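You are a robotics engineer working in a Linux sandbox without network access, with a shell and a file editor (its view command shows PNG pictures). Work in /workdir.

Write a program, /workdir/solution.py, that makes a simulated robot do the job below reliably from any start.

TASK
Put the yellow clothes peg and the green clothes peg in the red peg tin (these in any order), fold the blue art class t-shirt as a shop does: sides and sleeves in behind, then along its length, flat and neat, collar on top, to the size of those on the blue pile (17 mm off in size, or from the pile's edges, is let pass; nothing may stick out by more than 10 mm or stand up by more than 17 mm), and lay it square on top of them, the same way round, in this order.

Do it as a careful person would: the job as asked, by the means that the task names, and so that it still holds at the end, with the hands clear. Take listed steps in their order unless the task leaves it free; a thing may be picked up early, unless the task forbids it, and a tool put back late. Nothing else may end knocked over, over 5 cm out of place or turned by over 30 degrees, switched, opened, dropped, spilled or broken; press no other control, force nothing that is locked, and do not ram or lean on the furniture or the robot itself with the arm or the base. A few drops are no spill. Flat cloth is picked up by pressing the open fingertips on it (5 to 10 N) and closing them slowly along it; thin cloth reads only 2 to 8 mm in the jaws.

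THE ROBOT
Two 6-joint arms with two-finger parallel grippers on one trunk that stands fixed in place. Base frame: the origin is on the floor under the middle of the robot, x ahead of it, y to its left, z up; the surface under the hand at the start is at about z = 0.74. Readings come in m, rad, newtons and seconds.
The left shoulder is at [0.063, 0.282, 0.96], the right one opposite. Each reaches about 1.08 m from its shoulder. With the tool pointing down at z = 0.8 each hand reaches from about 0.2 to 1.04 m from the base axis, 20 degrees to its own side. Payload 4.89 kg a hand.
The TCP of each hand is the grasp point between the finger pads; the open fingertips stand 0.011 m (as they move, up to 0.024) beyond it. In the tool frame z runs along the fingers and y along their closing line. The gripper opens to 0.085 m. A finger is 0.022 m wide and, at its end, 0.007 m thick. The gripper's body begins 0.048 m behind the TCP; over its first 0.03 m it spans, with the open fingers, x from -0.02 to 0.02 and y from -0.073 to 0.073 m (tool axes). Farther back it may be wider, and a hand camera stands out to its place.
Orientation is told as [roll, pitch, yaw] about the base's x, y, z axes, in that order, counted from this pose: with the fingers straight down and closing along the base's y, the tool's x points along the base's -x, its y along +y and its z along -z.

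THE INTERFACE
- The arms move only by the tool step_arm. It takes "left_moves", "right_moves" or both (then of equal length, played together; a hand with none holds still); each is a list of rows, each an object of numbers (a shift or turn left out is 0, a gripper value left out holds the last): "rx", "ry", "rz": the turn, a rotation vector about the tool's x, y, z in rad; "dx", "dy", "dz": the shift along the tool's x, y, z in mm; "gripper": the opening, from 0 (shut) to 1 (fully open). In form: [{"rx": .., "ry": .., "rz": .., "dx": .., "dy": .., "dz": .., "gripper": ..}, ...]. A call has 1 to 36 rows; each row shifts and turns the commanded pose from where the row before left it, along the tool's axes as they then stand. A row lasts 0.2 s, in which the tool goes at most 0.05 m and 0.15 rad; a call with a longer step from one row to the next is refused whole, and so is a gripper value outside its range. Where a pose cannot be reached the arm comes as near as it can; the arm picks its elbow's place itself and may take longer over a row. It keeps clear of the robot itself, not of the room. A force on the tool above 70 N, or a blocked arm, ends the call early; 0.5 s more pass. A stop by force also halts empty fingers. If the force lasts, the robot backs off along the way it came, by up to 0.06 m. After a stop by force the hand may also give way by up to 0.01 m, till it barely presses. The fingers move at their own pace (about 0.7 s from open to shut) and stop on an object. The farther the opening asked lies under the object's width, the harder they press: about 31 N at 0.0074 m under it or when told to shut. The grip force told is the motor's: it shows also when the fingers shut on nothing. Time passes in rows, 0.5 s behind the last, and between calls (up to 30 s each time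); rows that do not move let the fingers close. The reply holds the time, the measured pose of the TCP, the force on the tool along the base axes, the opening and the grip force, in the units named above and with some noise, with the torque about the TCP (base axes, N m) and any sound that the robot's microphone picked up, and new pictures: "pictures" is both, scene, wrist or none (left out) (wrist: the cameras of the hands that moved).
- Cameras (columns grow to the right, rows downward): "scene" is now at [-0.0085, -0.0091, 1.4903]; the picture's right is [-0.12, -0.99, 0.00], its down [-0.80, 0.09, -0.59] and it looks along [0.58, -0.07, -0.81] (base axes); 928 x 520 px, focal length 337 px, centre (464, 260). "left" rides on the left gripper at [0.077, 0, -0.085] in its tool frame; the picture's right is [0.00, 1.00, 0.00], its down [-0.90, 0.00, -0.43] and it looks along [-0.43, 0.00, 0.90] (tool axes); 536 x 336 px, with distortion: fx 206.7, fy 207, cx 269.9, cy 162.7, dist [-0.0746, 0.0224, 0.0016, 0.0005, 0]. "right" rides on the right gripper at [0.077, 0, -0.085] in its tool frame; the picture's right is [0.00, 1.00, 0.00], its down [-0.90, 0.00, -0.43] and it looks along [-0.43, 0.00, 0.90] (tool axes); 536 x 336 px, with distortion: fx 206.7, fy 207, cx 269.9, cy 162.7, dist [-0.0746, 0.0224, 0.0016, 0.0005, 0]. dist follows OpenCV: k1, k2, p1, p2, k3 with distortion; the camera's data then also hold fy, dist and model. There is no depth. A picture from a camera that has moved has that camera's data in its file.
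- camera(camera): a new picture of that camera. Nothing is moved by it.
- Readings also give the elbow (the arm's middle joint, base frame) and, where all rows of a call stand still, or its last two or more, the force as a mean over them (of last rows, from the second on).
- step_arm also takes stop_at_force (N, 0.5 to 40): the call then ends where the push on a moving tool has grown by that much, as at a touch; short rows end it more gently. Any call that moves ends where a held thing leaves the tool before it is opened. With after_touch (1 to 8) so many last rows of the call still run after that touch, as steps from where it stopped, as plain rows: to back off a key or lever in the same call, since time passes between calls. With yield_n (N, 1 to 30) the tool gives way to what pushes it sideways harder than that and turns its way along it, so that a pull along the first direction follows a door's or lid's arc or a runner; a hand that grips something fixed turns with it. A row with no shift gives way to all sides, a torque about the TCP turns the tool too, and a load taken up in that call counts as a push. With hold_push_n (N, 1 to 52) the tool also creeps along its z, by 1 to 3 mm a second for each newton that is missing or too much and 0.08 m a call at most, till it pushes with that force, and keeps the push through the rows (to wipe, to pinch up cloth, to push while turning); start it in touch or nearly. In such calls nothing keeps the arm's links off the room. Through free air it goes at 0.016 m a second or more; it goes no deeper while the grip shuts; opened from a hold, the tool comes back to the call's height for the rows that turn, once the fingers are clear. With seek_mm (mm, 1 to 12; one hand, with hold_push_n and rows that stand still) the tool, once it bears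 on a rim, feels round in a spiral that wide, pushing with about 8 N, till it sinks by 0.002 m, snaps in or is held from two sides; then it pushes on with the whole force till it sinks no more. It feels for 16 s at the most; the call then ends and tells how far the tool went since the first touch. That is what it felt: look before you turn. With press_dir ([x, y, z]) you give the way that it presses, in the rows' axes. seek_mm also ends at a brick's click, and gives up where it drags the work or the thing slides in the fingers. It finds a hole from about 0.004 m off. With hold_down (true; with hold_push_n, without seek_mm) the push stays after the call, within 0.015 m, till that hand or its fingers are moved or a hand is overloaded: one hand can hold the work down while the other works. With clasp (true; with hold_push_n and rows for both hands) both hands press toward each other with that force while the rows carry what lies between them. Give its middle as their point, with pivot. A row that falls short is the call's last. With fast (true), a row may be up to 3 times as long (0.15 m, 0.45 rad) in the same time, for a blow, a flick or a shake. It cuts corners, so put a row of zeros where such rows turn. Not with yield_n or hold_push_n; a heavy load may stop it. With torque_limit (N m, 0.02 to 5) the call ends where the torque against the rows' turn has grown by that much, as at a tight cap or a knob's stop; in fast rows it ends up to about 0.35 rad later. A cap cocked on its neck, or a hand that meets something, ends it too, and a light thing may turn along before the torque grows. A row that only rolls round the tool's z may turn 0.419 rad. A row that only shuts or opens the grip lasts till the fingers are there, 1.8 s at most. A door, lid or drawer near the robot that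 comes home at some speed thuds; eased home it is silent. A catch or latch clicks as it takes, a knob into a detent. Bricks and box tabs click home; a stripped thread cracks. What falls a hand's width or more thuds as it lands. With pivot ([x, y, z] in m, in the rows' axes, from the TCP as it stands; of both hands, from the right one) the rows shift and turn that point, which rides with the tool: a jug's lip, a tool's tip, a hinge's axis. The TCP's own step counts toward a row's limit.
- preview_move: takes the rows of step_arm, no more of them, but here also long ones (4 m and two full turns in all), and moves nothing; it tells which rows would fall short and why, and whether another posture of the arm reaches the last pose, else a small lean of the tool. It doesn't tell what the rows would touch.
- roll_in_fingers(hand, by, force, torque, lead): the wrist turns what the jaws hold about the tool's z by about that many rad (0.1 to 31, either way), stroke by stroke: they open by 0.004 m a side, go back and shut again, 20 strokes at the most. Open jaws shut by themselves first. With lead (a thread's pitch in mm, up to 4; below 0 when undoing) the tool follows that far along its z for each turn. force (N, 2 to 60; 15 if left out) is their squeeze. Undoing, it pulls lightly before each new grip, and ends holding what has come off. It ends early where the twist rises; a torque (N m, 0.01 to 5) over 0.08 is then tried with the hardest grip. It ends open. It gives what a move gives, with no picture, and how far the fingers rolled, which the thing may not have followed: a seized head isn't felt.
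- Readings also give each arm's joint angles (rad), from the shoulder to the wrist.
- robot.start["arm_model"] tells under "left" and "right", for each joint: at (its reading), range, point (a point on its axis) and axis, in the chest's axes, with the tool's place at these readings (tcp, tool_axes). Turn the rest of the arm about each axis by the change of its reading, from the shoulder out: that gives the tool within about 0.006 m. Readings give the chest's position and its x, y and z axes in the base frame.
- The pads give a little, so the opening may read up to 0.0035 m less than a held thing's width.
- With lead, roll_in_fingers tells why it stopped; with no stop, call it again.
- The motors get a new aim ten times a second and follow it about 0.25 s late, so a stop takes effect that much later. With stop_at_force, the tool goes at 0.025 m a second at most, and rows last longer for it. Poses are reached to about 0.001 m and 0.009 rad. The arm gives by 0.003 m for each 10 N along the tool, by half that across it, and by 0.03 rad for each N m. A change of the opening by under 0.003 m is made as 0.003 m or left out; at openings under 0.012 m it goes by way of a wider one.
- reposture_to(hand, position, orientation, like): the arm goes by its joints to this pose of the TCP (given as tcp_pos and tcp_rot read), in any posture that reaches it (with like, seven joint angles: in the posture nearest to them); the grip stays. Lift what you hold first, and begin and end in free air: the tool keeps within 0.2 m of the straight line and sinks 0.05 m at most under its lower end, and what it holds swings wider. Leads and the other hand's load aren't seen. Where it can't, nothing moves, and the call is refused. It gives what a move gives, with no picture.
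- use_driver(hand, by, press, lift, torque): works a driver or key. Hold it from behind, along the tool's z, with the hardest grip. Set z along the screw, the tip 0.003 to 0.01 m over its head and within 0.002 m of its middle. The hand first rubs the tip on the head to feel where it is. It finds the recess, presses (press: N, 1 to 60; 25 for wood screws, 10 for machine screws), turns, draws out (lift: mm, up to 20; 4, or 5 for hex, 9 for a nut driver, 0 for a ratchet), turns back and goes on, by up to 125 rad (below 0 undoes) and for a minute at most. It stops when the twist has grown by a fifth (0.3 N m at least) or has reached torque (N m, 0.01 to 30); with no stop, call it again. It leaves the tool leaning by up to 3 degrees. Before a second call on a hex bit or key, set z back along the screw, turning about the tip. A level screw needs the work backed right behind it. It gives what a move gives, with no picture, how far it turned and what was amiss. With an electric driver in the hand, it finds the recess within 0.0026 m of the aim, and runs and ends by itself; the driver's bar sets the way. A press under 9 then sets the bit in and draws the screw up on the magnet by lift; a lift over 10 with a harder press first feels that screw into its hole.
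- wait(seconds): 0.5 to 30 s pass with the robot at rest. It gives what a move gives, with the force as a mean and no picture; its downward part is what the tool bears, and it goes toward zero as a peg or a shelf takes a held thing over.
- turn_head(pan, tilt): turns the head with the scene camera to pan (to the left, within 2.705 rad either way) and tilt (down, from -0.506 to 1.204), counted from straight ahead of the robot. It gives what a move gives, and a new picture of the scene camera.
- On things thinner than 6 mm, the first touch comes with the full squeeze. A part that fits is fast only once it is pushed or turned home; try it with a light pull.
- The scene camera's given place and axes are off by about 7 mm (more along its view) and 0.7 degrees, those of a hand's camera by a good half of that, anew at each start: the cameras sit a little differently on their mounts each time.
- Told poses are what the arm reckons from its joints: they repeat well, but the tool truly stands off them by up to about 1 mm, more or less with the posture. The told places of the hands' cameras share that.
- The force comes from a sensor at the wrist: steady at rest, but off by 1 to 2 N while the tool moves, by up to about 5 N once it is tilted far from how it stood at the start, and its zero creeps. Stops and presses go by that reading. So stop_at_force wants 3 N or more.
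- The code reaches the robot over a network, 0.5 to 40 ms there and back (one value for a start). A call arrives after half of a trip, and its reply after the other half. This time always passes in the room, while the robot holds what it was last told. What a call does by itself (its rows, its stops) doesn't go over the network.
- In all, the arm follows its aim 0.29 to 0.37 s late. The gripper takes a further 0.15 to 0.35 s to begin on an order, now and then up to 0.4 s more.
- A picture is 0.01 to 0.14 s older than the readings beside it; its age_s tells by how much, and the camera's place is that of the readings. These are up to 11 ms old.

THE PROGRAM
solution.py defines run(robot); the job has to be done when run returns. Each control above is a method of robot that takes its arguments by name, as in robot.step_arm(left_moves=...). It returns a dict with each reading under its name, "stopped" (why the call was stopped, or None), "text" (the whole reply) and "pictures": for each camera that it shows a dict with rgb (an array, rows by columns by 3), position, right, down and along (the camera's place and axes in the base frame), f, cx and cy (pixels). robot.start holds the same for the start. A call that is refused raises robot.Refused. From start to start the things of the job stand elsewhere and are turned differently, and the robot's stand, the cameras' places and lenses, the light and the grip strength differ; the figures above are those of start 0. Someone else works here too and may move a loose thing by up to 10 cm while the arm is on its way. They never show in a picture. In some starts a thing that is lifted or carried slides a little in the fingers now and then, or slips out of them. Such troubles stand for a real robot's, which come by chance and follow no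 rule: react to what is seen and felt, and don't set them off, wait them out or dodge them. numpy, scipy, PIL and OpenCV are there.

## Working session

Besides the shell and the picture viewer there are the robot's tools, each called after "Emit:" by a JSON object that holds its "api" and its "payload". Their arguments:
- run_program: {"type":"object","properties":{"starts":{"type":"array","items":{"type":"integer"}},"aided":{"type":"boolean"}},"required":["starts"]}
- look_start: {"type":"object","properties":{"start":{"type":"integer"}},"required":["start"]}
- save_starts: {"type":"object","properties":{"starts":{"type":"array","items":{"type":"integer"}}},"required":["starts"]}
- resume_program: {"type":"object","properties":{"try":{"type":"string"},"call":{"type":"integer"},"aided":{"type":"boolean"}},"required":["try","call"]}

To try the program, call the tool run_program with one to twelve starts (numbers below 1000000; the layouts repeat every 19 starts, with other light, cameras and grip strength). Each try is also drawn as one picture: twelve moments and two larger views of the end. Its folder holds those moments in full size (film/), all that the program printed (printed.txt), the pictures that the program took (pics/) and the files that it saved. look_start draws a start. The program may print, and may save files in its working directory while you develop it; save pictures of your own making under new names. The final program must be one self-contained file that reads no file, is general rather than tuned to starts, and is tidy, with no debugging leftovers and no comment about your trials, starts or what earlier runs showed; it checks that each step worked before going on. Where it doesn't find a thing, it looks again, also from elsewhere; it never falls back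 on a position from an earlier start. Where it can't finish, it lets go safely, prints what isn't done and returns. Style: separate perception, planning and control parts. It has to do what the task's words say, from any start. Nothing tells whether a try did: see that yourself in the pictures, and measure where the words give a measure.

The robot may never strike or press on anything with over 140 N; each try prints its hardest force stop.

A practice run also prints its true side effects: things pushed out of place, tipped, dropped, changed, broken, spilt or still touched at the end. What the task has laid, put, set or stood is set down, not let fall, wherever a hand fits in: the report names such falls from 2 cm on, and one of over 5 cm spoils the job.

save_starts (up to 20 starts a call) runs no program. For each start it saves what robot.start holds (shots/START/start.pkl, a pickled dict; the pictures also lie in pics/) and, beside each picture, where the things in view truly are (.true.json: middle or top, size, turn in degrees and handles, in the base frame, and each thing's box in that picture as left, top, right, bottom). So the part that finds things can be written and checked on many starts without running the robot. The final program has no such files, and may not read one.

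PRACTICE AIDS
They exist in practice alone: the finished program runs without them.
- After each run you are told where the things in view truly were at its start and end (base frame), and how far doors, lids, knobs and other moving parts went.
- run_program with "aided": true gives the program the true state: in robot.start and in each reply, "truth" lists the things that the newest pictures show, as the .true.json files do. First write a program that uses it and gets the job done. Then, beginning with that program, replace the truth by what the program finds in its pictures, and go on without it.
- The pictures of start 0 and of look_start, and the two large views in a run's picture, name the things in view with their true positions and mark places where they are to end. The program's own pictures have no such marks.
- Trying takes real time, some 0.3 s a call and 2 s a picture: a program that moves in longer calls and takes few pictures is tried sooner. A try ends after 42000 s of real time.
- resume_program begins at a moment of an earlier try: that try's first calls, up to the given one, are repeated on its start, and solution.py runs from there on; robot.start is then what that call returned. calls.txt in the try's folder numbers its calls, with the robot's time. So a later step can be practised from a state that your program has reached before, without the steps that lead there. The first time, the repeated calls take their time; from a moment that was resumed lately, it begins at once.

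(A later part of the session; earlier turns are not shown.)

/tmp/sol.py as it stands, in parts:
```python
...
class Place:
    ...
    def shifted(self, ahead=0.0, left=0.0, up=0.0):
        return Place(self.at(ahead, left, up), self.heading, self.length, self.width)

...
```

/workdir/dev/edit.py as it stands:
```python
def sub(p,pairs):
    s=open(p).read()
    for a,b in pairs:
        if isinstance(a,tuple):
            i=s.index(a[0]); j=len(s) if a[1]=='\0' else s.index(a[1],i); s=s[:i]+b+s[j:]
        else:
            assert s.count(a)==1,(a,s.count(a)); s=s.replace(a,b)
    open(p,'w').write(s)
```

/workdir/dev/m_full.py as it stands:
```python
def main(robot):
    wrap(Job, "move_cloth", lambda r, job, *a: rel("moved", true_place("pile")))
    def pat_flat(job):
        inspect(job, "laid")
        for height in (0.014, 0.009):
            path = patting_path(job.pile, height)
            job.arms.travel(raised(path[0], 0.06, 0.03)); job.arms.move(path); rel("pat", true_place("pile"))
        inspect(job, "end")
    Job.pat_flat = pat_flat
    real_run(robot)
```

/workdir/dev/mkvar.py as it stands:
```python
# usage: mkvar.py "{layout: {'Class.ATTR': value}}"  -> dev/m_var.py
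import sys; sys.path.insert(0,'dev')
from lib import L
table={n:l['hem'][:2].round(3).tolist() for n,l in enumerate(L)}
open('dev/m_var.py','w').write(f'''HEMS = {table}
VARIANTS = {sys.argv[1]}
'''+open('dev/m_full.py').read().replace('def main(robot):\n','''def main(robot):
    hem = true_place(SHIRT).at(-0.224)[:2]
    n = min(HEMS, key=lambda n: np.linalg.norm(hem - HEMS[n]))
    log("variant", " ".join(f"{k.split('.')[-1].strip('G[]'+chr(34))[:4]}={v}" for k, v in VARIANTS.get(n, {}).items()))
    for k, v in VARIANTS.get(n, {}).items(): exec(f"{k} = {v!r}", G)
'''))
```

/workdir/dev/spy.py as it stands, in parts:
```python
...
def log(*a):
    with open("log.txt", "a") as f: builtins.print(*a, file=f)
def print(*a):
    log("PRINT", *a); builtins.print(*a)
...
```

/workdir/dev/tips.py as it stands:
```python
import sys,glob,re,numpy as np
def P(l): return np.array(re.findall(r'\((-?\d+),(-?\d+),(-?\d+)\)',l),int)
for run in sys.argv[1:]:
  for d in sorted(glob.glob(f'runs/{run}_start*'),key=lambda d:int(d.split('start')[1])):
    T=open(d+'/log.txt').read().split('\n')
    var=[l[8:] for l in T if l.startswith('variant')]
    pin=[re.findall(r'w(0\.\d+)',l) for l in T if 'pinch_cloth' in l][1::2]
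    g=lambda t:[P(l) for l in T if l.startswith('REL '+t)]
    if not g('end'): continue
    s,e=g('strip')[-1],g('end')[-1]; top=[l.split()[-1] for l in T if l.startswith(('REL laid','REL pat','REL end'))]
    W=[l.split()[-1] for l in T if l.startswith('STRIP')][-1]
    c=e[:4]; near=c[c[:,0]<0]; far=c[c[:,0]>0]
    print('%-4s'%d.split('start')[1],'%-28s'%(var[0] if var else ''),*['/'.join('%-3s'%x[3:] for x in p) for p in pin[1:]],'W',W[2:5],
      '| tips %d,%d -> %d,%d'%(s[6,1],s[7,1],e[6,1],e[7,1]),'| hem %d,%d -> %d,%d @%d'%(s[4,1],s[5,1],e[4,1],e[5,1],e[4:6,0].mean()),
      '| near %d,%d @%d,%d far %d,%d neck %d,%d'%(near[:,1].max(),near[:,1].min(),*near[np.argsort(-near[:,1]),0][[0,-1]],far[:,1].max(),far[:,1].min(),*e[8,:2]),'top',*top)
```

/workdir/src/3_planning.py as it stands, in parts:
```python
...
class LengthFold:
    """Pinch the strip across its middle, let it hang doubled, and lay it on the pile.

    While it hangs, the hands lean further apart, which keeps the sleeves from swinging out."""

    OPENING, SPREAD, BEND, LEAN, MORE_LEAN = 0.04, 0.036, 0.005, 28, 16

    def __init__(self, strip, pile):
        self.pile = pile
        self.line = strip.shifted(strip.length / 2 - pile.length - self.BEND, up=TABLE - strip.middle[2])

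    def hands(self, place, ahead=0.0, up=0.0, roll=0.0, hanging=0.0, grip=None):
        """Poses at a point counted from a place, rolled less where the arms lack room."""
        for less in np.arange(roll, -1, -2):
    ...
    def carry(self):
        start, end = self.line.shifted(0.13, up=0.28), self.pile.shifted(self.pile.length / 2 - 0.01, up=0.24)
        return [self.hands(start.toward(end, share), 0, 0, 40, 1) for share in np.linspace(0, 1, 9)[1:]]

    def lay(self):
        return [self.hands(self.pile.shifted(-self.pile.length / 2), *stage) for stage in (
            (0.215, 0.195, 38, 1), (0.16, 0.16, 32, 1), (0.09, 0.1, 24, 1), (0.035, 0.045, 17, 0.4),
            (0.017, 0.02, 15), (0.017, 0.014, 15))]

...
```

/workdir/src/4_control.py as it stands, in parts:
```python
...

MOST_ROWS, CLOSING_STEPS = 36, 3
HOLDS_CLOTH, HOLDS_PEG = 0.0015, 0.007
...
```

Emit:
{"api": "run_program", "payload": {"starts": [0,1,3,5,15,16,18,4,10,11,14,17], "aided": true}}

```text
start 0: the program ran to its end; ended at 271 s after 144 calls; force stops 0; side effects: none; picture: runs/018_start0/film.png
truly, at the start (base frame, m): yellow clothes peg middle [0.54, 0.363, 0.748], turned -123.0 degrees; peg tin top [0.71, -0.445, 0.744], turned -90.0 degrees; green clothes peg middle [0.496, 0.155, 0.748], turned 21.0 degrees; blue art class t-shirt middle [0.606, -0.039, 0.742], its own corners (two of the hem, then the upper outer ends) [[0.358, 0.102, 0.742], [0.393, -0.229, 0.742], [0.747, -0.278, 0.743], [0.694, 0.224, 0.743]], the middle of its top edge [0.808, -0.018, 0.742], 100% lying open; red peg tin middle [0.71, -0.445, 0.757], turned -90.0 degrees; folded blue t-shirt middle [0.494, -0.389, 0.771], turned -82.0 degrees; folded blue t-shirt middle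 [0.506, -0.379, 0.75], turned -85.0 degrees
truly, at the end (base frame, m): yellow clothes peg middle [0.723, -0.446, 0.752], turned 93.0 degrees; peg tin top [0.709, -0.445, 0.744], turned -90.0 degrees; green clothes peg middle [0.697, -0.447, 0.752], turned -86.0 degrees; blue art class t-shirt middle [0.484, -0.39, 0.792], its own corners (two of the hem, then the upper outer ends) [[0.564, -0.331, 0.783], [0.559, -0.398, 0.788], [0.542, -0.35, 0.787], [0.552, -0.419, 0.801]], the middle of its top edge [0.601, -0.371, 0.783], 30% lying open; folded blue t-shirt middle [0.494, -0.389, 0.771], turned -82.0 degrees; folded blue t-shirt middle [0.506, -0.379, 0.75], turned -85.0 degrees; red peg tin middle [0.709, -0.445, 0.757], turned -90.0 degrees
Done: the pegs are in the tin and the t-shirt lies folded on the pile.

start 1: the program ran to its end; ended at 276 s after 144 calls; force stops 0; side effects: none; picture: runs/018_start1/film.png
truly, at the start (base frame, m): yellow clothes peg middle [0.49, 0.319, 0.748], turned -61.0 degrees; peg tin top [0.81, -0.445, 0.744], turned -90.0 degrees; green clothes peg middle [0.647, 0.219, 0.748], turned 124.0 degrees; blue art class t-shirt middle [0.706, -0.039, 0.742], its own corners (two of the hem, then the upper outer ends) [[0.458, 0.102, 0.742], [0.493, -0.229, 0.742], [0.847, -0.278, 0.743], [0.794, 0.224, 0.743]], the middle of its top edge [0.908, -0.018, 0.742], 100% lying open; folded blue t-shirt middle [0.584, -0.368, 0.771], turned -95.0 degrees; folded blue t-shirt middle [0.594, -0.371, 0.75], turned -98.0 degrees
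truly, at the end (base frame, m): yellow clothes peg middle [0.802, -0.445, 0.752], turned 90.0 degrees; peg tin top [0.812, -0.445, 0.744], turned -89.0 degrees; green clothes peg middle [0.82, -0.447, 0.752], turned -90.0 degrees; blue art class t-shirt middle [0.572, -0.369, 0.793], its own corners (two of the hem, then the upper outer ends) [[0.649, -0.332, 0.785], [0.653, -0.406, 0.788], [0.609, -0.344, 0.796], [0.629, -0.421, 0.797]], the middle of its top edge [0.69, -0.379, 0.783], 30% lying open; folded blue t-shirt middle [0.584, -0.368, 0.771], turned -95.0 degrees; folded blue t-shirt middle [0.594, -0.371, 0.75], turned -98.0 degrees; red peg tin middle [0.812, -0.445, 0.757], turned -89.0 degrees
Done: the pegs are in the tin and the t-shirt lies folded on the pile.

start 3: the program ran to its end; ended at 301 s after 159 calls; force stops 0; side effects: none; picture: runs/018_start3/film.png
truly, at the start (base frame, m): yellow clothes peg middle [0.534, 0.413, 0.748], turned -97.0 degrees; peg tin top [0.86, -0.295, 0.744], turned -90.0 degrees; green clothes peg middle [0.816, 0.453, 0.748], turned 172.0 degrees; blue art class t-shirt middle [0.784, 0.099, 0.742], its own corners (two of the hem, then the upper outer ends) [[0.539, 0.244, 0.742], [0.568, -0.087, 0.742], [0.92, -0.143, 0.743], [0.876, 0.36, 0.743]], the middle of its top edge [0.986, 0.116, 0.742], 100% lying open; folded blue t-shirt middle [0.627, -0.307, 0.771], turned -93.0 degrees; folded blue t-shirt middle [0.637, -0.306, 0.75], turned -95.0 degrees
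truly, at the end (base frame, m): yellow clothes peg middle [0.849, -0.301, 0.752], turned 90.0 degrees; peg tin top [0.858, -0.295, 0.744], turned -89.0 degrees; green clothes peg middle [0.879, -0.298, 0.753], turned 88.0 degrees; blue art class t-shirt middle [0.616, -0.309, 0.794], its own corners (two of the hem, then the upper outer ends) [[0.691, -0.269, 0.792], [0.688, -0.315, 0.787], [0.685, -0.263, 0.795], [0.67, -0.364, 0.799]], the middle of its top edge [0.734, -0.326, 0.783], 28% lying open; folded blue t-shirt middle [0.627, -0.307, 0.771], turned -93.0 degrees; folded blue t-shirt middle [0.637, -0.306, 0.75], turned -95.0 degrees
Done: the pegs are in the tin and the t-shirt lies folded on the pile.

start 5: the program ran to its end; ended at 333 s after 174 calls; force stops 0; side effects: none; picture: runs/018_start5/film.png
truly, at the start (base frame, m): yellow clothes peg middle [0.629, 0.566, 0.748], turned -178.0 degrees; peg tin top [0.81, -0.245, 0.744], turned -90.0 degrees; green clothes peg middle [0.861, 0.486, 0.748], turned 175.0 degrees; blue art class t-shirt middle [0.756, 0.175, 0.742], its own corners (two of the hem, then the upper outer ends) [[0.505, 0.309, 0.742], [0.549, -0.021, 0.742], [0.903, -0.06, 0.743], [0.836, 0.44, 0.743]], the middle of its top edge [0.957, 0.202, 0.742], 100% lying open; folded blue t-shirt middle [0.58, -0.187, 0.771], turned -97.0 degrees; folded blue t-shirt middle [0.59, -0.191, 0.75], turned -100.0 degrees
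truly, at the end (base frame, m): yellow clothes peg middle [0.801, -0.239, 0.752], turned -90.0 degrees; peg tin top [0.811, -0.246, 0.744], turned -89.0 degrees; green clothes peg middle [0.83, -0.242, 0.753], turned -90.0 degrees; blue art class t-shirt middle [0.559, -0.183, 0.794], its own corners (two of the hem, then the upper outer ends) [[0.653, -0.155, 0.787], [0.636, -0.216, 0.791], [0.614, -0.147, 0.791], [0.615, -0.238, 0.805]], the middle of its top edge [0.672, -0.205, 0.784], 28% lying open; folded blue t-shirt middle [0.58, -0.187, 0.771], turned -97.0 degrees
Done: the pegs are in the tin and the t-shirt lies folded on the pile.

start 15: the program ran to its end; ended at 275 s after 144 calls; force stops 0; side effects: none; picture: runs/018_start15/film.png
truly, at the start (base frame, m): yellow clothes peg middle [0.452, 0.235, 0.748], turned -132.0 degrees; peg tin top [0.76, -0.445, 0.744], turned -90.0 degrees; green clothes peg middle [0.621, 0.255, 0.748], turned -119.0 degrees; blue art class t-shirt middle [0.656, -0.039, 0.742], its own corners (two of the hem, then the upper outer ends) [[0.408, 0.102, 0.742], [0.443, -0.229, 0.742], [0.797, -0.278, 0.743], [0.744, 0.224, 0.743]], the middle of its top edge [0.858, -0.018, 0.742], 100% lying open; red peg tin middle [0.76, -0.445, 0.757], turned -90.0 degrees; folded blue t-shirt middle [0.549, -0.477, 0.771], turned -92.0 degrees; folded blue t-shirt middle [0.559, -0.476, 0.75], turned -95.0 degrees
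truly, at the end (base frame, m): yellow clothes peg middle [0.753, -0.45, 0.752], turned 91.0 degrees; peg tin top [0.762, -0.446, 0.744], turned -90.0 degrees; green clothes peg middle [0.784, -0.446, 0.753], turned 93.0 degrees; blue art class t-shirt middle [0.529, -0.478, 0.794], its own corners (two of the hem, then the upper outer ends) [[0.605, -0.47, 0.789], [0.605, -0.488, 0.792], [0.585, -0.454, 0.797], [0.587, -0.522, 0.798]], the middle of its top edge [0.641, -0.491, 0.783], 28% lying open; folded blue t-shirt middle [0.547, -0.477, 0.771], turned -92.0 degrees; folded blue t-shirt middle [0.557, -0.475, 0.75], turned -94.0 degrees; red peg tin middle [0.762, -0.446, 0.757], turned -90.0 degrees
Done: the pegs are in the tin and the t-shirt lies folded on the pile.

start 16: the program ran to its end; ended at 297 s after 159 calls; force stops 0; side effects: none; picture: runs/018_start16/film.png
truly, at the start (base frame, m): yellow clothes peg middle [0.562, 0.35, 0.748], turned 58.0 degrees; peg tin top [0.86, -0.345, 0.744], turned -90.0 degrees; green clothes peg middle [0.738, 0.412, 0.748], turned 3.0 degrees; blue art class t-shirt middle [0.756, 0.061, 0.742], its own corners (two of the hem, then the upper outer ends) [[0.508, 0.202, 0.742], [0.543, -0.129, 0.742], [0.897, -0.178, 0.743], [0.844, 0.324, 0.743]], the middle of its top edge [0.958, 0.082, 0.742], 100% lying open; folded blue t-shirt middle [0.643, -0.368, 0.771], turned -74.0 degrees; folded blue t-shirt middle [0.653, -0.356, 0.75], turned -77.0 degrees
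truly, at the end (base frame, m): yellow clothes peg middle [0.847, -0.347, 0.752], turned -89.0 degrees; peg tin top [0.859, -0.345, 0.744], turned -89.0 degrees; green clothes peg middle [0.878, -0.344, 0.753], turned -89.0 degrees; blue art class t-shirt middle [0.623, -0.373, 0.795], its own corners (two of the hem, then the upper outer ends) [[0.692, -0.335, 0.786], [0.668, -0.365, 0.783], [0.674, -0.327, 0.793], [0.693, -0.404, 0.791]], the middle of its top edge [0.739, -0.356, 0.788], 28% lying open; folded blue t-shirt middle [0.643, -0.368, 0.771], turned -74.0 degrees; folded blue t-shirt middle [0.653, -0.356, 0.75], turned -77.0 degrees
Done: the pegs are in the tin and the t-shirt lies folded on the pile.

start 18: the program ran to its end; ended at 331 s after 174 calls; force stops 0; side effects: none; picture: runs/018_start18/film.png
truly, at the start (base frame, m): yellow clothes peg middle [0.634, 0.398, 0.748], turned 44.0 degrees; peg tin top [0.86, -0.245, 0.744], turned -90.0 degrees; green clothes peg middle [0.744, 0.507, 0.748], turned 52.0 degrees; blue art class t-shirt middle [0.756, 0.161, 0.742], its own corners (two of the hem, then the upper outer ends) [[0.508, 0.302, 0.742], [0.543, -0.029, 0.742], [0.897, -0.078, 0.743], [0.844, 0.424, 0.743]], the middle of its top edge [0.958, 0.182, 0.742], 100% lying open; folded blue t-shirt middle [0.641, -0.238, 0.771], turned -105.0 degrees; folded blue t-shirt middle [0.65, -0.237, 0.75], turned -108.0 degrees; red peg tin middle [0.86, -0.245, 0.757], turned -90.0 degrees
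truly, at the end (base frame, m): yellow clothes peg middle [0.849, -0.242, 0.752], turned 90.0 degrees; peg tin top [0.858, -0.245, 0.744], turned -90.0 degrees; green clothes peg middle [0.876, -0.24, 0.753], turned 88.0 degrees; blue art class t-shirt middle [0.63, -0.236, 0.793], its own corners (two of the hem, then the upper outer ends) [[0.727, -0.217, 0.789], [0.706, -0.292, 0.79], [0.698, -0.214, 0.791], [0.685, -0.284, 0.802]], the middle of its top edge [0.739, -0.271, 0.783], 29% lying open; folded blue t-shirt middle [0.641, -0.238, 0.771], turned -105.0 degrees; folded blue t-shirt middle [0.65, -0.237, 0.75], turned -108.0 degrees
Done: the pegs are in the tin and the t-shirt lies folded on the pile.

start 4: the program ran to its end; ended at 300 s after 159 calls; force stops 0; side effects: none; picture: runs/018_start4/film.png
truly, at the start (base frame, m): yellow clothes peg middle [0.643, 0.248, 0.748], turned 174.0 degrees; peg tin top [0.86, -0.395, 0.744], turned -90.0 degrees; green clothes peg middle [0.752, 0.34, 0.748], turned -152.0 degrees; blue art class t-shirt middle [0.756, 0.011, 0.742], its own corners (two of the hem, then the upper outer ends) [[0.508, 0.152, 0.742], [0.543, -0.179, 0.742], [0.897, -0.228, 0.743], [0.844, 0.274, 0.743]], the middle of its top edge [0.958, 0.032, 0.742], 100% lying open; folded blue t-shirt middle [0.622, -0.405, 0.771], turned -93.0 degrees; folded blue t-shirt middle [0.632, -0.405, 0.75], turned -96.0 degrees; red peg tin middle [0.86, -0.395, 0.757], turned -90.0 degrees
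truly, at the end (base frame, m): yellow clothes peg middle [0.845, -0.4, 0.752], turned 90.0 degrees; peg tin top [0.858, -0.395, 0.744], turned -90.0 degrees; green clothes peg middle [0.869, -0.394, 0.753], turned 90.0 degrees; blue art class t-shirt middle [0.611, -0.409, 0.793], its own corners (two of the hem, then the upper outer ends) [[0.697, -0.363, 0.788], [0.697, -0.441, 0.789], [0.67, -0.38, 0.788], [0.667, -0.456, 0.803]], the middle of its top edge [0.729, -0.428, 0.783], 31% lying open; folded blue t-shirt middle [0.622, -0.405, 0.771], turned -93.0 degrees; folded blue t-shirt middle [0.632, -0.405, 0.75], turned -96.0 degrees; red peg tin middle [0.858, -0.395, 0.757], turned -90.0 degrees
Done: the pegs are in the tin and the t-shirt lies folded on the pile.

start 10: the program ran to its end; ended at 298 s after 159 calls; force stops 0; side effects: none; picture: runs/018_start10/film.png
truly, at the start (base frame, m): yellow clothes peg middle [0.534, 0.378, 0.748], turned 156.0 degrees; peg tin top [0.81, -0.395, 0.744], turned -90.0 degrees; green clothes peg middle [0.497, 0.225, 0.748], turned 22.0 degrees; blue art class t-shirt middle [0.706, 0.011, 0.742], its own corners (two of the hem, then the upper outer ends) [[0.458, 0.152, 0.742], [0.493, -0.179, 0.742], [0.847, -0.228, 0.743], [0.794, 0.274, 0.743]], the middle of its top edge [0.908, 0.032, 0.742], 100% lying open; folded blue t-shirt middle [0.586, -0.313, 0.771], turned -83.0 degrees; folded blue t-shirt middle [0.598, -0.304, 0.75], turned -86.0 degrees
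truly, at the end (base frame, m): yellow clothes peg middle [0.822, -0.401, 0.752], turned 94.0 degrees; peg tin top [0.811, -0.396, 0.744], turned -88.0 degrees; green clothes peg middle [0.801, -0.398, 0.752], turned -87.0 degrees; blue art class t-shirt middle [0.574, -0.314, 0.793], its own corners (two of the hem, then the upper outer ends) [[0.66, -0.24, 0.787], [0.666, -0.328, 0.788], [0.623, -0.267, 0.787], [0.627, -0.352, 0.8]], the middle of its top edge [0.687, -0.297, 0.783], 29% lying open; folded blue t-shirt middle [0.586, -0.313, 0.771], turned -83.0 degrees; folded blue t-shirt middle [0.598, -0.304, 0.75], turned -86.0 degrees; red peg tin middle [0.811, -0.396, 0.757], turned -88.0 degrees
Done: the pegs are in the tin and the t-shirt lies folded on the pile.

start 11: the program ran to its end; ended at 270 s after 144 calls; force stops 0; side effects: none; picture: runs/018_start11/film.png
truly, at the start (base frame, m): yellow clothes peg middle [0.5, 0.255, 0.748], turned -71.0 degrees; peg tin top [0.81, -0.345, 0.744], turned -90.0 degrees; green clothes peg middle [0.636, 0.276, 0.748], turned 42.0 degrees; blue art class t-shirt middle [0.706, 0.061, 0.742], its own corners (two of the hem, then the upper outer ends) [[0.458, 0.202, 0.742], [0.493, -0.129, 0.742], [0.847, -0.178, 0.743], [0.794, 0.324, 0.743]], the middle of its top edge [0.908, 0.082, 0.742], 100% lying open; folded blue t-shirt middle [0.582, -0.332, 0.771], turned -96.0 degrees; folded blue t-shirt middle [0.592, -0.335, 0.75], turned -99.0 degrees; red peg tin middle [0.81, -0.345, 0.757], turned -90.0 degrees
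truly, at the end (base frame, m): yellow clothes peg middle [0.802, -0.347, 0.752], turned 89.0 degrees; peg tin top [0.811, -0.345, 0.744], turned -90.0 degrees; green clothes peg middle [0.82, -0.35, 0.752], turned -91.0 degrees; blue art class t-shirt middle [0.567, -0.328, 0.794], its own corners (two of the hem, then the upper outer ends) [[0.662, -0.307, 0.793], [0.649, -0.363, 0.79], [0.624, -0.296, 0.793], [0.641, -0.355, 0.795]], the middle of its top edge [0.679, -0.348, 0.783], 29% lying open; folded blue t-shirt middle [0.582, -0.332, 0.771], turned -96.0 degrees; folded blue t-shirt middle [0.592, -0.335, 0.75], turned -99.0 degrees; red peg tin middle [0.811, -0.345, 0.757], turned -90.0 degrees
Done: the pegs are in the tin and the t-shirt lies folded on the pile.

start 14: the program ran to its end; ended at 277 s after 144 calls; force stops 0; side effects: none; picture: runs/018_start14/film.png
truly, at the start (base frame, m): yellow clothes peg middle [0.464, 0.34, 0.748], turned -134.0 degrees; peg tin top [0.76, -0.395, 0.744], turned -90.0 degrees; green clothes peg middle [0.573, 0.289, 0.748], turned -35.0 degrees; blue art class t-shirt middle [0.713, 0.001, 0.742], its own corners (two of the hem, then the upper outer ends) [[0.465, 0.142, 0.742], [0.501, -0.189, 0.742], [0.854, -0.238, 0.743], [0.8, 0.264, 0.743]], the middle of its top edge [0.915, 0.022, 0.742], 100% lying open; folded blue t-shirt middle [0.54, -0.374, 0.771], turned -87.0 degrees; folded blue t-shirt middle [0.552, -0.368, 0.75], turned -89.0 degrees; red peg tin middle [0.76, -0.395, 0.757], turned -90.0 degrees
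truly, at the end (base frame, m): yellow clothes peg middle [0.749, -0.397, 0.752], turned 89.0 degrees; peg tin top [0.759, -0.396, 0.744], turned -90.0 degrees; green clothes peg middle [0.77, -0.401, 0.752], turned -87.0 degrees; blue art class t-shirt middle [0.52, -0.382, 0.793], its own corners (two of the hem, then the upper outer ends) [[0.615, -0.335, 0.783], [0.606, -0.398, 0.788], [0.578, -0.334, 0.791], [0.571, -0.435, 0.795]], the middle of its top edge [0.635, -0.384, 0.783], 28% lying open; folded blue t-shirt middle [0.54, -0.374, 0.771], turned -87.0 degrees; folded blue t-shirt middle [0.552, -0.368, 0.75], turned -89.0 degrees; red peg tin middle [0.759, -0.396, 0.757], turned -90.0 degrees
Done: the pegs are in the tin and the t-shirt lies folded on the pile.

start 17: the program ran to its end; ended at 330 s after 174 calls; force stops 0; side effects: none; picture: runs/018_start17/film.png
truly, at the start (base frame, m): yellow clothes peg middle [0.678, 0.374, 0.748], turned 95.0 degrees; peg tin top [0.86, -0.345, 0.744], turned -90.0 degrees; green clothes peg middle [0.841, 0.404, 0.748], turned -154.0 degrees; blue art class t-shirt middle [0.793, 0.045, 0.742], its own corners (two of the hem, then the upper outer ends) [[0.548, 0.19, 0.742], [0.577, -0.141, 0.742], [0.929, -0.197, 0.742], [0.885, 0.306, 0.743]], the middle of its top edge [0.995, 0.062, 0.742], 100% lying open; folded blue t-shirt middle [0.658, -0.315, 0.771], turned -86.0 degrees; folded blue t-shirt middle [0.67, -0.308, 0.75], turned -89.0 degrees
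truly, at the end (base frame, m): yellow clothes peg middle [0.85, -0.348, 0.752], turned -90.0 degrees; peg tin top [0.86, -0.345, 0.744], turned -90.0 degrees; green clothes peg middle [0.87, -0.343, 0.752], turned 88.0 degrees; blue art class t-shirt middle [0.638, -0.312, 0.797], its own corners (two of the hem, then the upper outer ends) [[0.686, -0.291, 0.783], [0.719, -0.312, 0.789], [0.687, -0.288, 0.796], [0.713, -0.349, 0.8]], the middle of its top edge [0.756, -0.306, 0.783], 27% lying open; folded blue t-shirt middle [0.658, -0.315, 0.771], turned -86.0 degrees; folded blue t-shirt middle [0.67, -0.308, 0.75], turned -89.0 degrees
Done: the pegs are in the tin and the t-shirt lies folded on the pile.
```

```bash
cd /workdir && python dev/tips.py 018; python dev/rep2.py 018 end
```

```text
0    CLOS=3 OPEN=0.04 MORE=4      067/06  W 174 | tips 67,-63 -> 31,-37 | hem 18,-14 -> 47,-17 @70 | near 77,-88 @-118,-113 far 101,-96 neck 108,2 top 33 30 29 29
1    CLOS=3 OPEN=0.04 MORE=16     051/065 W 175 | tips 62,-61 -> 26,-48 | hem 22,-25 -> 41,-31 @66 | near 79,-81 @-111,-108 far 96,-101 neck 106,-1 top 39 30 30 30
3    CLOS=3 OPEN=0.04 MORE=26     07 /07  W 169 | tips 74,-49 -> 46,-54 | hem 23,-20 -> 41,-4 @61 | near 77,-86 @-111,-106 far 86,-95 neck 107,-13 top 33 33 32 32
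4    CLOS=6 OPEN=0.04 MORE=16     071/067 W 175 | tips 67,-58 -> 27,-48 | hem 27,-22 -> 45,-32 @74 | near 84,-89 @-112,-115 far 80,-108 neck 108,-17 top 33 30 30 30
5    CLOS=3 OPEN=0.052 MORE=4     064/068 W 172 | tips 72,-58 -> 43,-46 | hem 19,-39 -> 40,-21 @63 | near 78,-86 @-121,-117 far 93,-84 neck 93,-6 top 37 35 33 33
10   CLOS=6 OPEN=0.04 MORE=26     079/072 W 175 | tips 69,-56 -> 41,-43 | hem 22,-15 -> 63,-24 @79 | near 76,-85 @-113,-111 far 94,-95 neck 102,3 top 35 31 31 31
11   CLOS=6 OPEN=0.052 MORE=4     073/075 W 171 | tips 71,-38 -> 40,-16 | hem 17,-17 -> 33,-23 @72 | near 80,-86 @-114,-117 far 108,-94 neck 98,-5 top 35 30 30 30
14   CLOS=6 OPEN=0.052 MORE=16    068/071 W 172 | tips 74,-58 -> 37,-62 | hem 25,-9 -> 35,-27 @70 | near 74,-82 @-116,-120 far 84,-105 neck 94,-14 top 34 30 28 28
15   CLOS=3 OPEN=0.052 MORE=16    068/072 W 170 | tips 70,-37 -> 24,-43 | hem 15,-17 -> 9,-8 @57 | near 82,-85 @-110,-119 far 93,-98 neck 94,-10 top 39 35 33 33
16   CLOS=3 OPEN=0.052 MORE=26    072/065 W 173 | tips 68,-59 -> 30,-48 | hem 19,-20 -> 18,-4 @40 | near 84,-78 @-116,-120 far 81,-99 neck 95,-14 top 40 38 38 38
17   CLOS=6 OPEN=0.052 MORE=26    068/064 W 165 | tips 74,-56 -> 24,-37 | hem 29,-38 -> 21,-1 @45 | near 76,-85 @-127,-105 far 101,-74 neck 98,2 top 40 38 37 37
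18   CLOS=6 OPEN=0.04 MORE=4      073/073 W 17 | tips 71,-55 -> 37,-33 | hem 21,-18 -> 42,-35 @76 | near 83,-87 @-113,-112 far 103,-103 neck 103,-6 top 34 30 30 30
```

View /workdir/view/a.png

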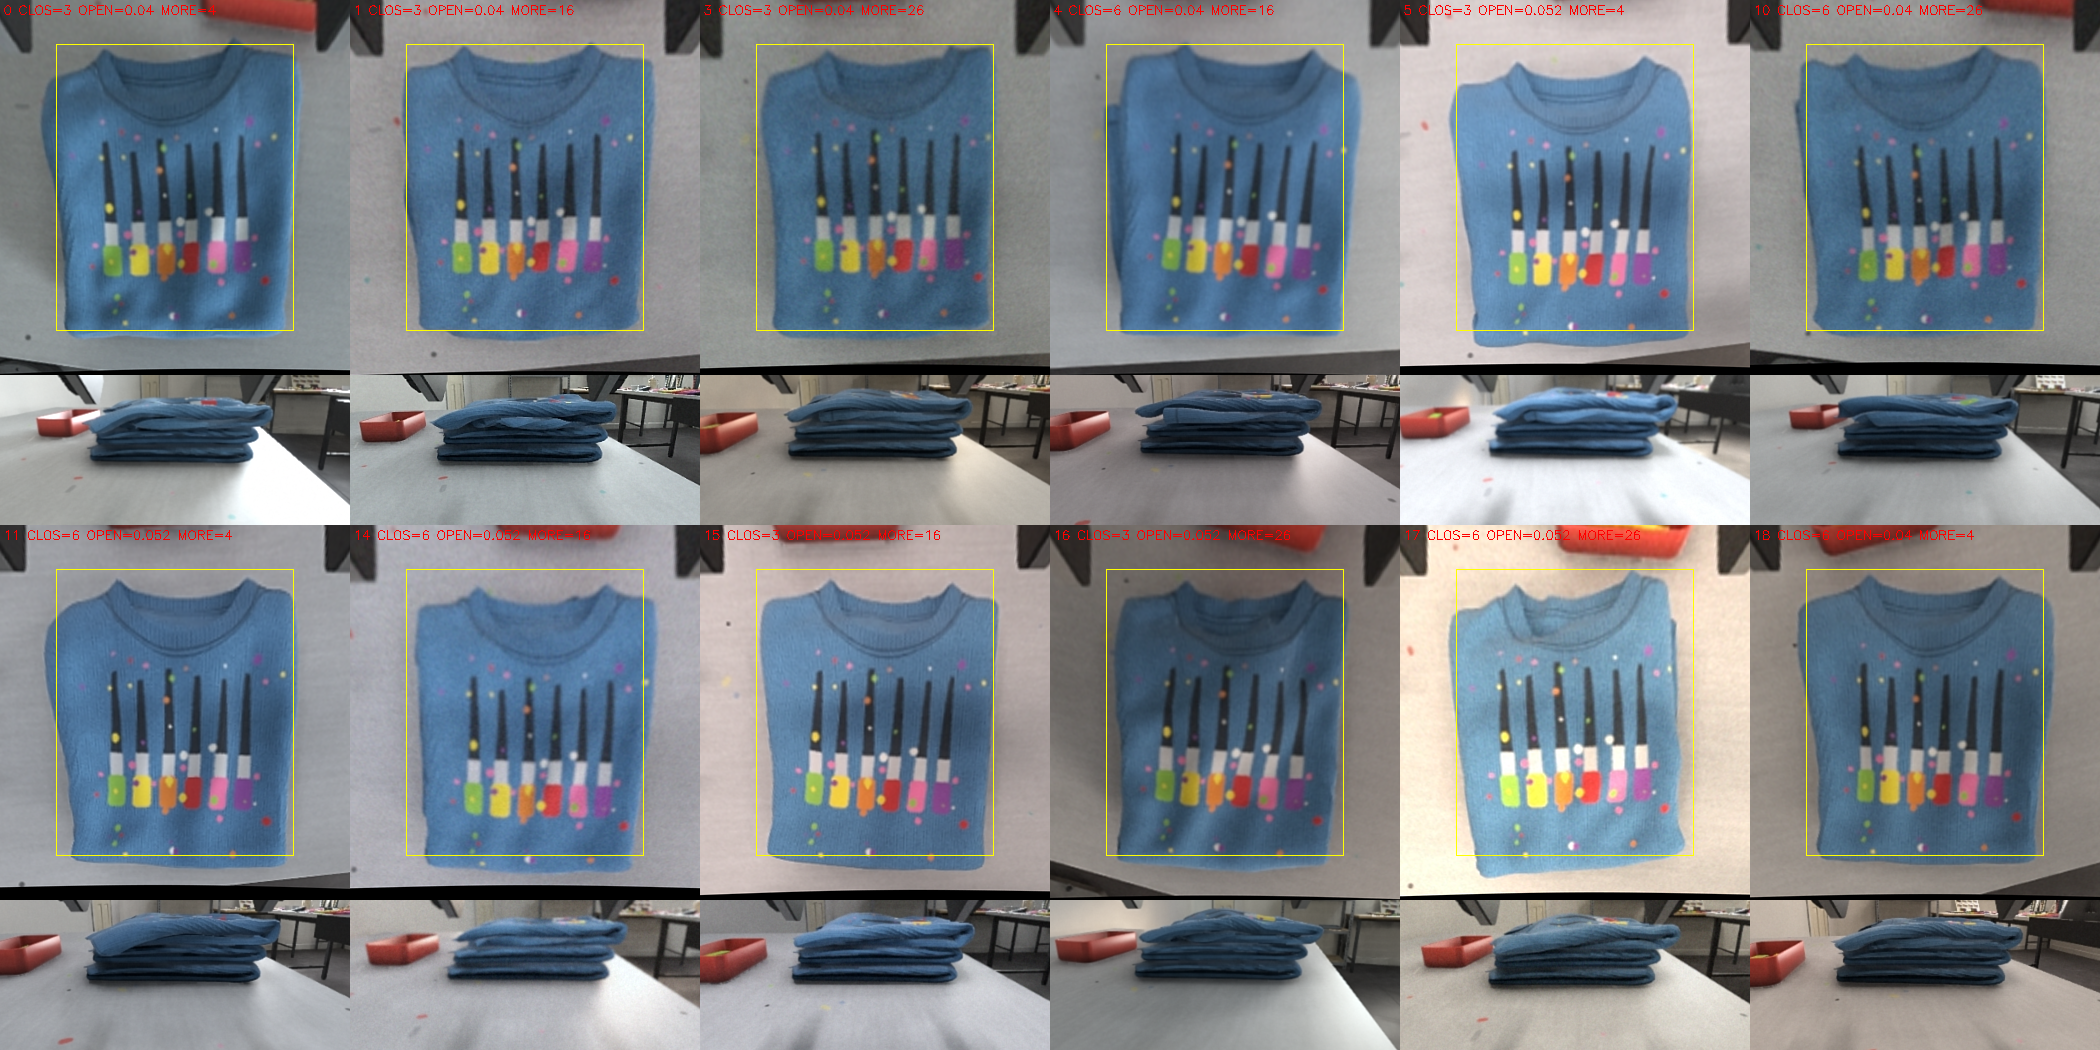

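```bash
cd /workdir && cat > dev/skew.py <<'E'
import sys,glob,re,numpy as np
def P(l): return np.array(re.findall(r'\((-?\d+),(-?\d+),(-?\d+)\)',l),int)
for run in sys.argv[1:]:
  for d in sorted(glob.glob(f'runs/{run}_start*'),key=lambda d:int(d.split('start')[1])):
    T=open(d+'/log.txt').read().split('\n')
    var=[l[8:] for l in T if l.startswith('variant')]
    g=lambda t:[P(l) for l in T if l.startswith('REL '+t)]
    if not g('end'): continue
    s,h,m,e=g('strip')[-1],g('moved')[-2],g('moved')[-1],g('end')[-1]
    def ends(c):
        c=c[:4]; o=np.argsort(c[:,0]); return tuple(sorted(c[o[:2],1])[::-1])+tuple(sorted(c[o[2:],1])[::-1])
    pe=[l for l in T if l.startswith('EST pile')][-1].split()
    print('%-3s'%d.split('start')[1],var[0][7:],'| strip hem %d,%d sh %d,%d'%ends(s),'neck',s[8,1],'mid',s[9,1],'| hang hem %d,%d sh %d,%d'%ends(h),'neck',h[8,1],'mid',h[9,1],'| laid neck',m[8,1],e[8,1],'mid',e[9,1],'| pile',pe[3],pe[5],pe[9])
E
python dev/skew.py 018
```

```text
0   OPEN=0.04 MORE=4 | strip hem 86,-85 sh 83,-77 neck 0 mid -1 | hang hem 64,-86 sh 87,-89 neck -3 mid 0 | laid neck 0 2 mid 0 | pile -0.7 2.1 -0.0
1   OPEN=0.04 MORE=16 | strip hem 90,-85 sh 87,-86 neck 0 mid 0 | hang hem 72,-60 sh 71,-77 neck 2 mid 1 | laid neck -4 -1 mid -2 | pile -0.1 0.3 0.2
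3   OPEN=0.04 MORE=26 | strip hem 86,-90 sh 83,-76 neck -11 mid 0 | hang hem 74,-76 sh 83,-63 neck -7 mid 3 | laid neck -16 -13 mid -2 | pile -1.6 -0.3 1.0
4   OPEN=0.04 MORE=16 | strip hem 91,-87 sh 87,-80 neck -3 mid 0 | hang hem 88,-67 sh 84,-87 neck 2 mid 0 | laid neck -17 -17 mid -4 | pile -0.7 -0.2 0.2
5   OPEN=0.052 MORE=4 | strip hem 89,-97 sh 87,-59 neck -11 mid 1 | hang hem 78,-85 sh 95,-65 neck -1 mid 5 | laid neck -6 -6 mid 1 | pile -0.4 -0.7 0.2
10  OPEN=0.04 MORE=26 | strip hem 86,-86 sh 89,-85 neck 0 mid -1 | hang hem 78,-79 sh 72,-69 neck 1 mid 0 | laid neck 0 3 mid 0 | pile 0.0 1.0 -0.0
11  OPEN=0.052 MORE=4 | strip hem 90,-85 sh 88,-81 neck -1 mid 1 | hang hem 77,-81 sh 106,-83 neck 0 mid 5 | laid neck -3 -5 mid 2 | pile 1.6 -0.3 0.6
14  OPEN=0.052 MORE=16 | strip hem 87,-86 sh 87,-82 neck -2 mid 0 | hang hem 74,-74 sh 67,-68 neck 3 mid 2 | laid neck -12 -14 mid -6 | pile -0.9 1.5 1.2
15  OPEN=0.052 MORE=16 | strip hem 89,-86 sh 83,-84 neck 0 mid 1 | hang hem 62,-82 sh 72,-66 neck -4 mid 1 | laid neck -12 -10 mid -1 | pile 0.8 0.8 0.2
16  OPEN=0.052 MORE=26 | strip hem 87,-87 sh 87,-86 neck -4 mid 0 | hang hem 0,-81 sh 68,-67 neck -11 mid 1 | laid neck -10 -14 mid 0 | pile 0.3 1.0 -0.0
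17  OPEN=0.052 MORE=26 | strip hem 83,-96 sh 85,-61 neck -13 mid 0 | hang hem 65,-73 sh 54,-56 neck -8 mid 1 | laid neck -1 2 mid 4 | pile -0.8 1.1 0.4
18  OPEN=0.04 MORE=4 | strip hem 83,-88 sh 87,-80 neck 0 mid 1 | hang hem 80,-58 sh 92,-92 neck -1 mid 2 | laid neck -5 -6 mid 0 | pile -1.4 0.3 -0.0
```

```bash
cd /workdir && cat > /tmp/ed.py <<'E'
import sys; sys.path.insert(0,'dev')
from edit import sub
sub('src/3_planning.py',[
('OPENING, SPREAD, BEND, LEAN, MORE_LEAN = 0.04, 0.036, 0.005, 28, 16','OPENING, SPREAD, BEND, LEAN, MORE_LEAN, DRAG = 0.04, 0.036, 0.005, 28, 16, 0.0'),
('self.pile.length / 2 - 0.01, up=0.24','self.pile.length / 2 - 0.01 + self.DRAG, up=0.24'),
('''            (0.215, 0.195, 38, 1), (0.16, 0.16, 32, 1), (0.09, 0.1, 24, 1), (0.035, 0.045, 17, 0.4),
''','''            (0.215 + self.DRAG, 0.195 - 0.1 * self.DRAG, 38, 1), (0.16 + 0.75 * self.DRAG, 0.16 - 0.2 * self.DRAG, 32, 1), (0.09 + 0.45 * self.DRAG, 0.1 - 0.2 * self.DRAG, 24, 1), (0.035 + 0.2 * self.DRAG, 0.045, 17, 0.4),
'''),
('''        self.pile = pile
        self.line = strip''','''        self.pile = pile.shifted(left=0.002)
        self.line = strip''')])
sub('src/4_control.py',[('CLOSING_STEPS = 36, 3','CLOSING_STEPS = 36, 6')])
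E
python /tmp/ed.py; sed -i 's/for height in (0.014, 0.009):/for height in (0.012,):/' dev/m_full.py
python dev/mkvar.py "{n:{'LengthFold.DRAG':o,'LengthFold.MORE_LEAN':e} for n,(o,e) in zip([2,6,7,8,9,12,13,4,14,3,16,17],[(o,e) for s in (1,2) for o in (0.0,0.03,0.06) for e in (11,20)])}" && dev/build.sh dev/m_var.py && sed -i 's/for E in (4,16,26)/S.LengthFold.DRAG=0.06\nfor E in (20,)/' /tmp/sl.py && python /tmp/sl.py
```

```text
1197 solution.py
20 0:0/39,38 1:5/39,38 2:5/39,38 3:5/39,37 4:5/39,37 5:5/39,38 6:5/39,37 7:5/39,38 8:5/39,38 9:5/39,38 10:5/39,37 11:5/39,38 12:1/39,38 13:5/39,38 14:5/39,37 15:5/39,37 16:5/39,38 17:5/39,38 18:5/39,38 29
```

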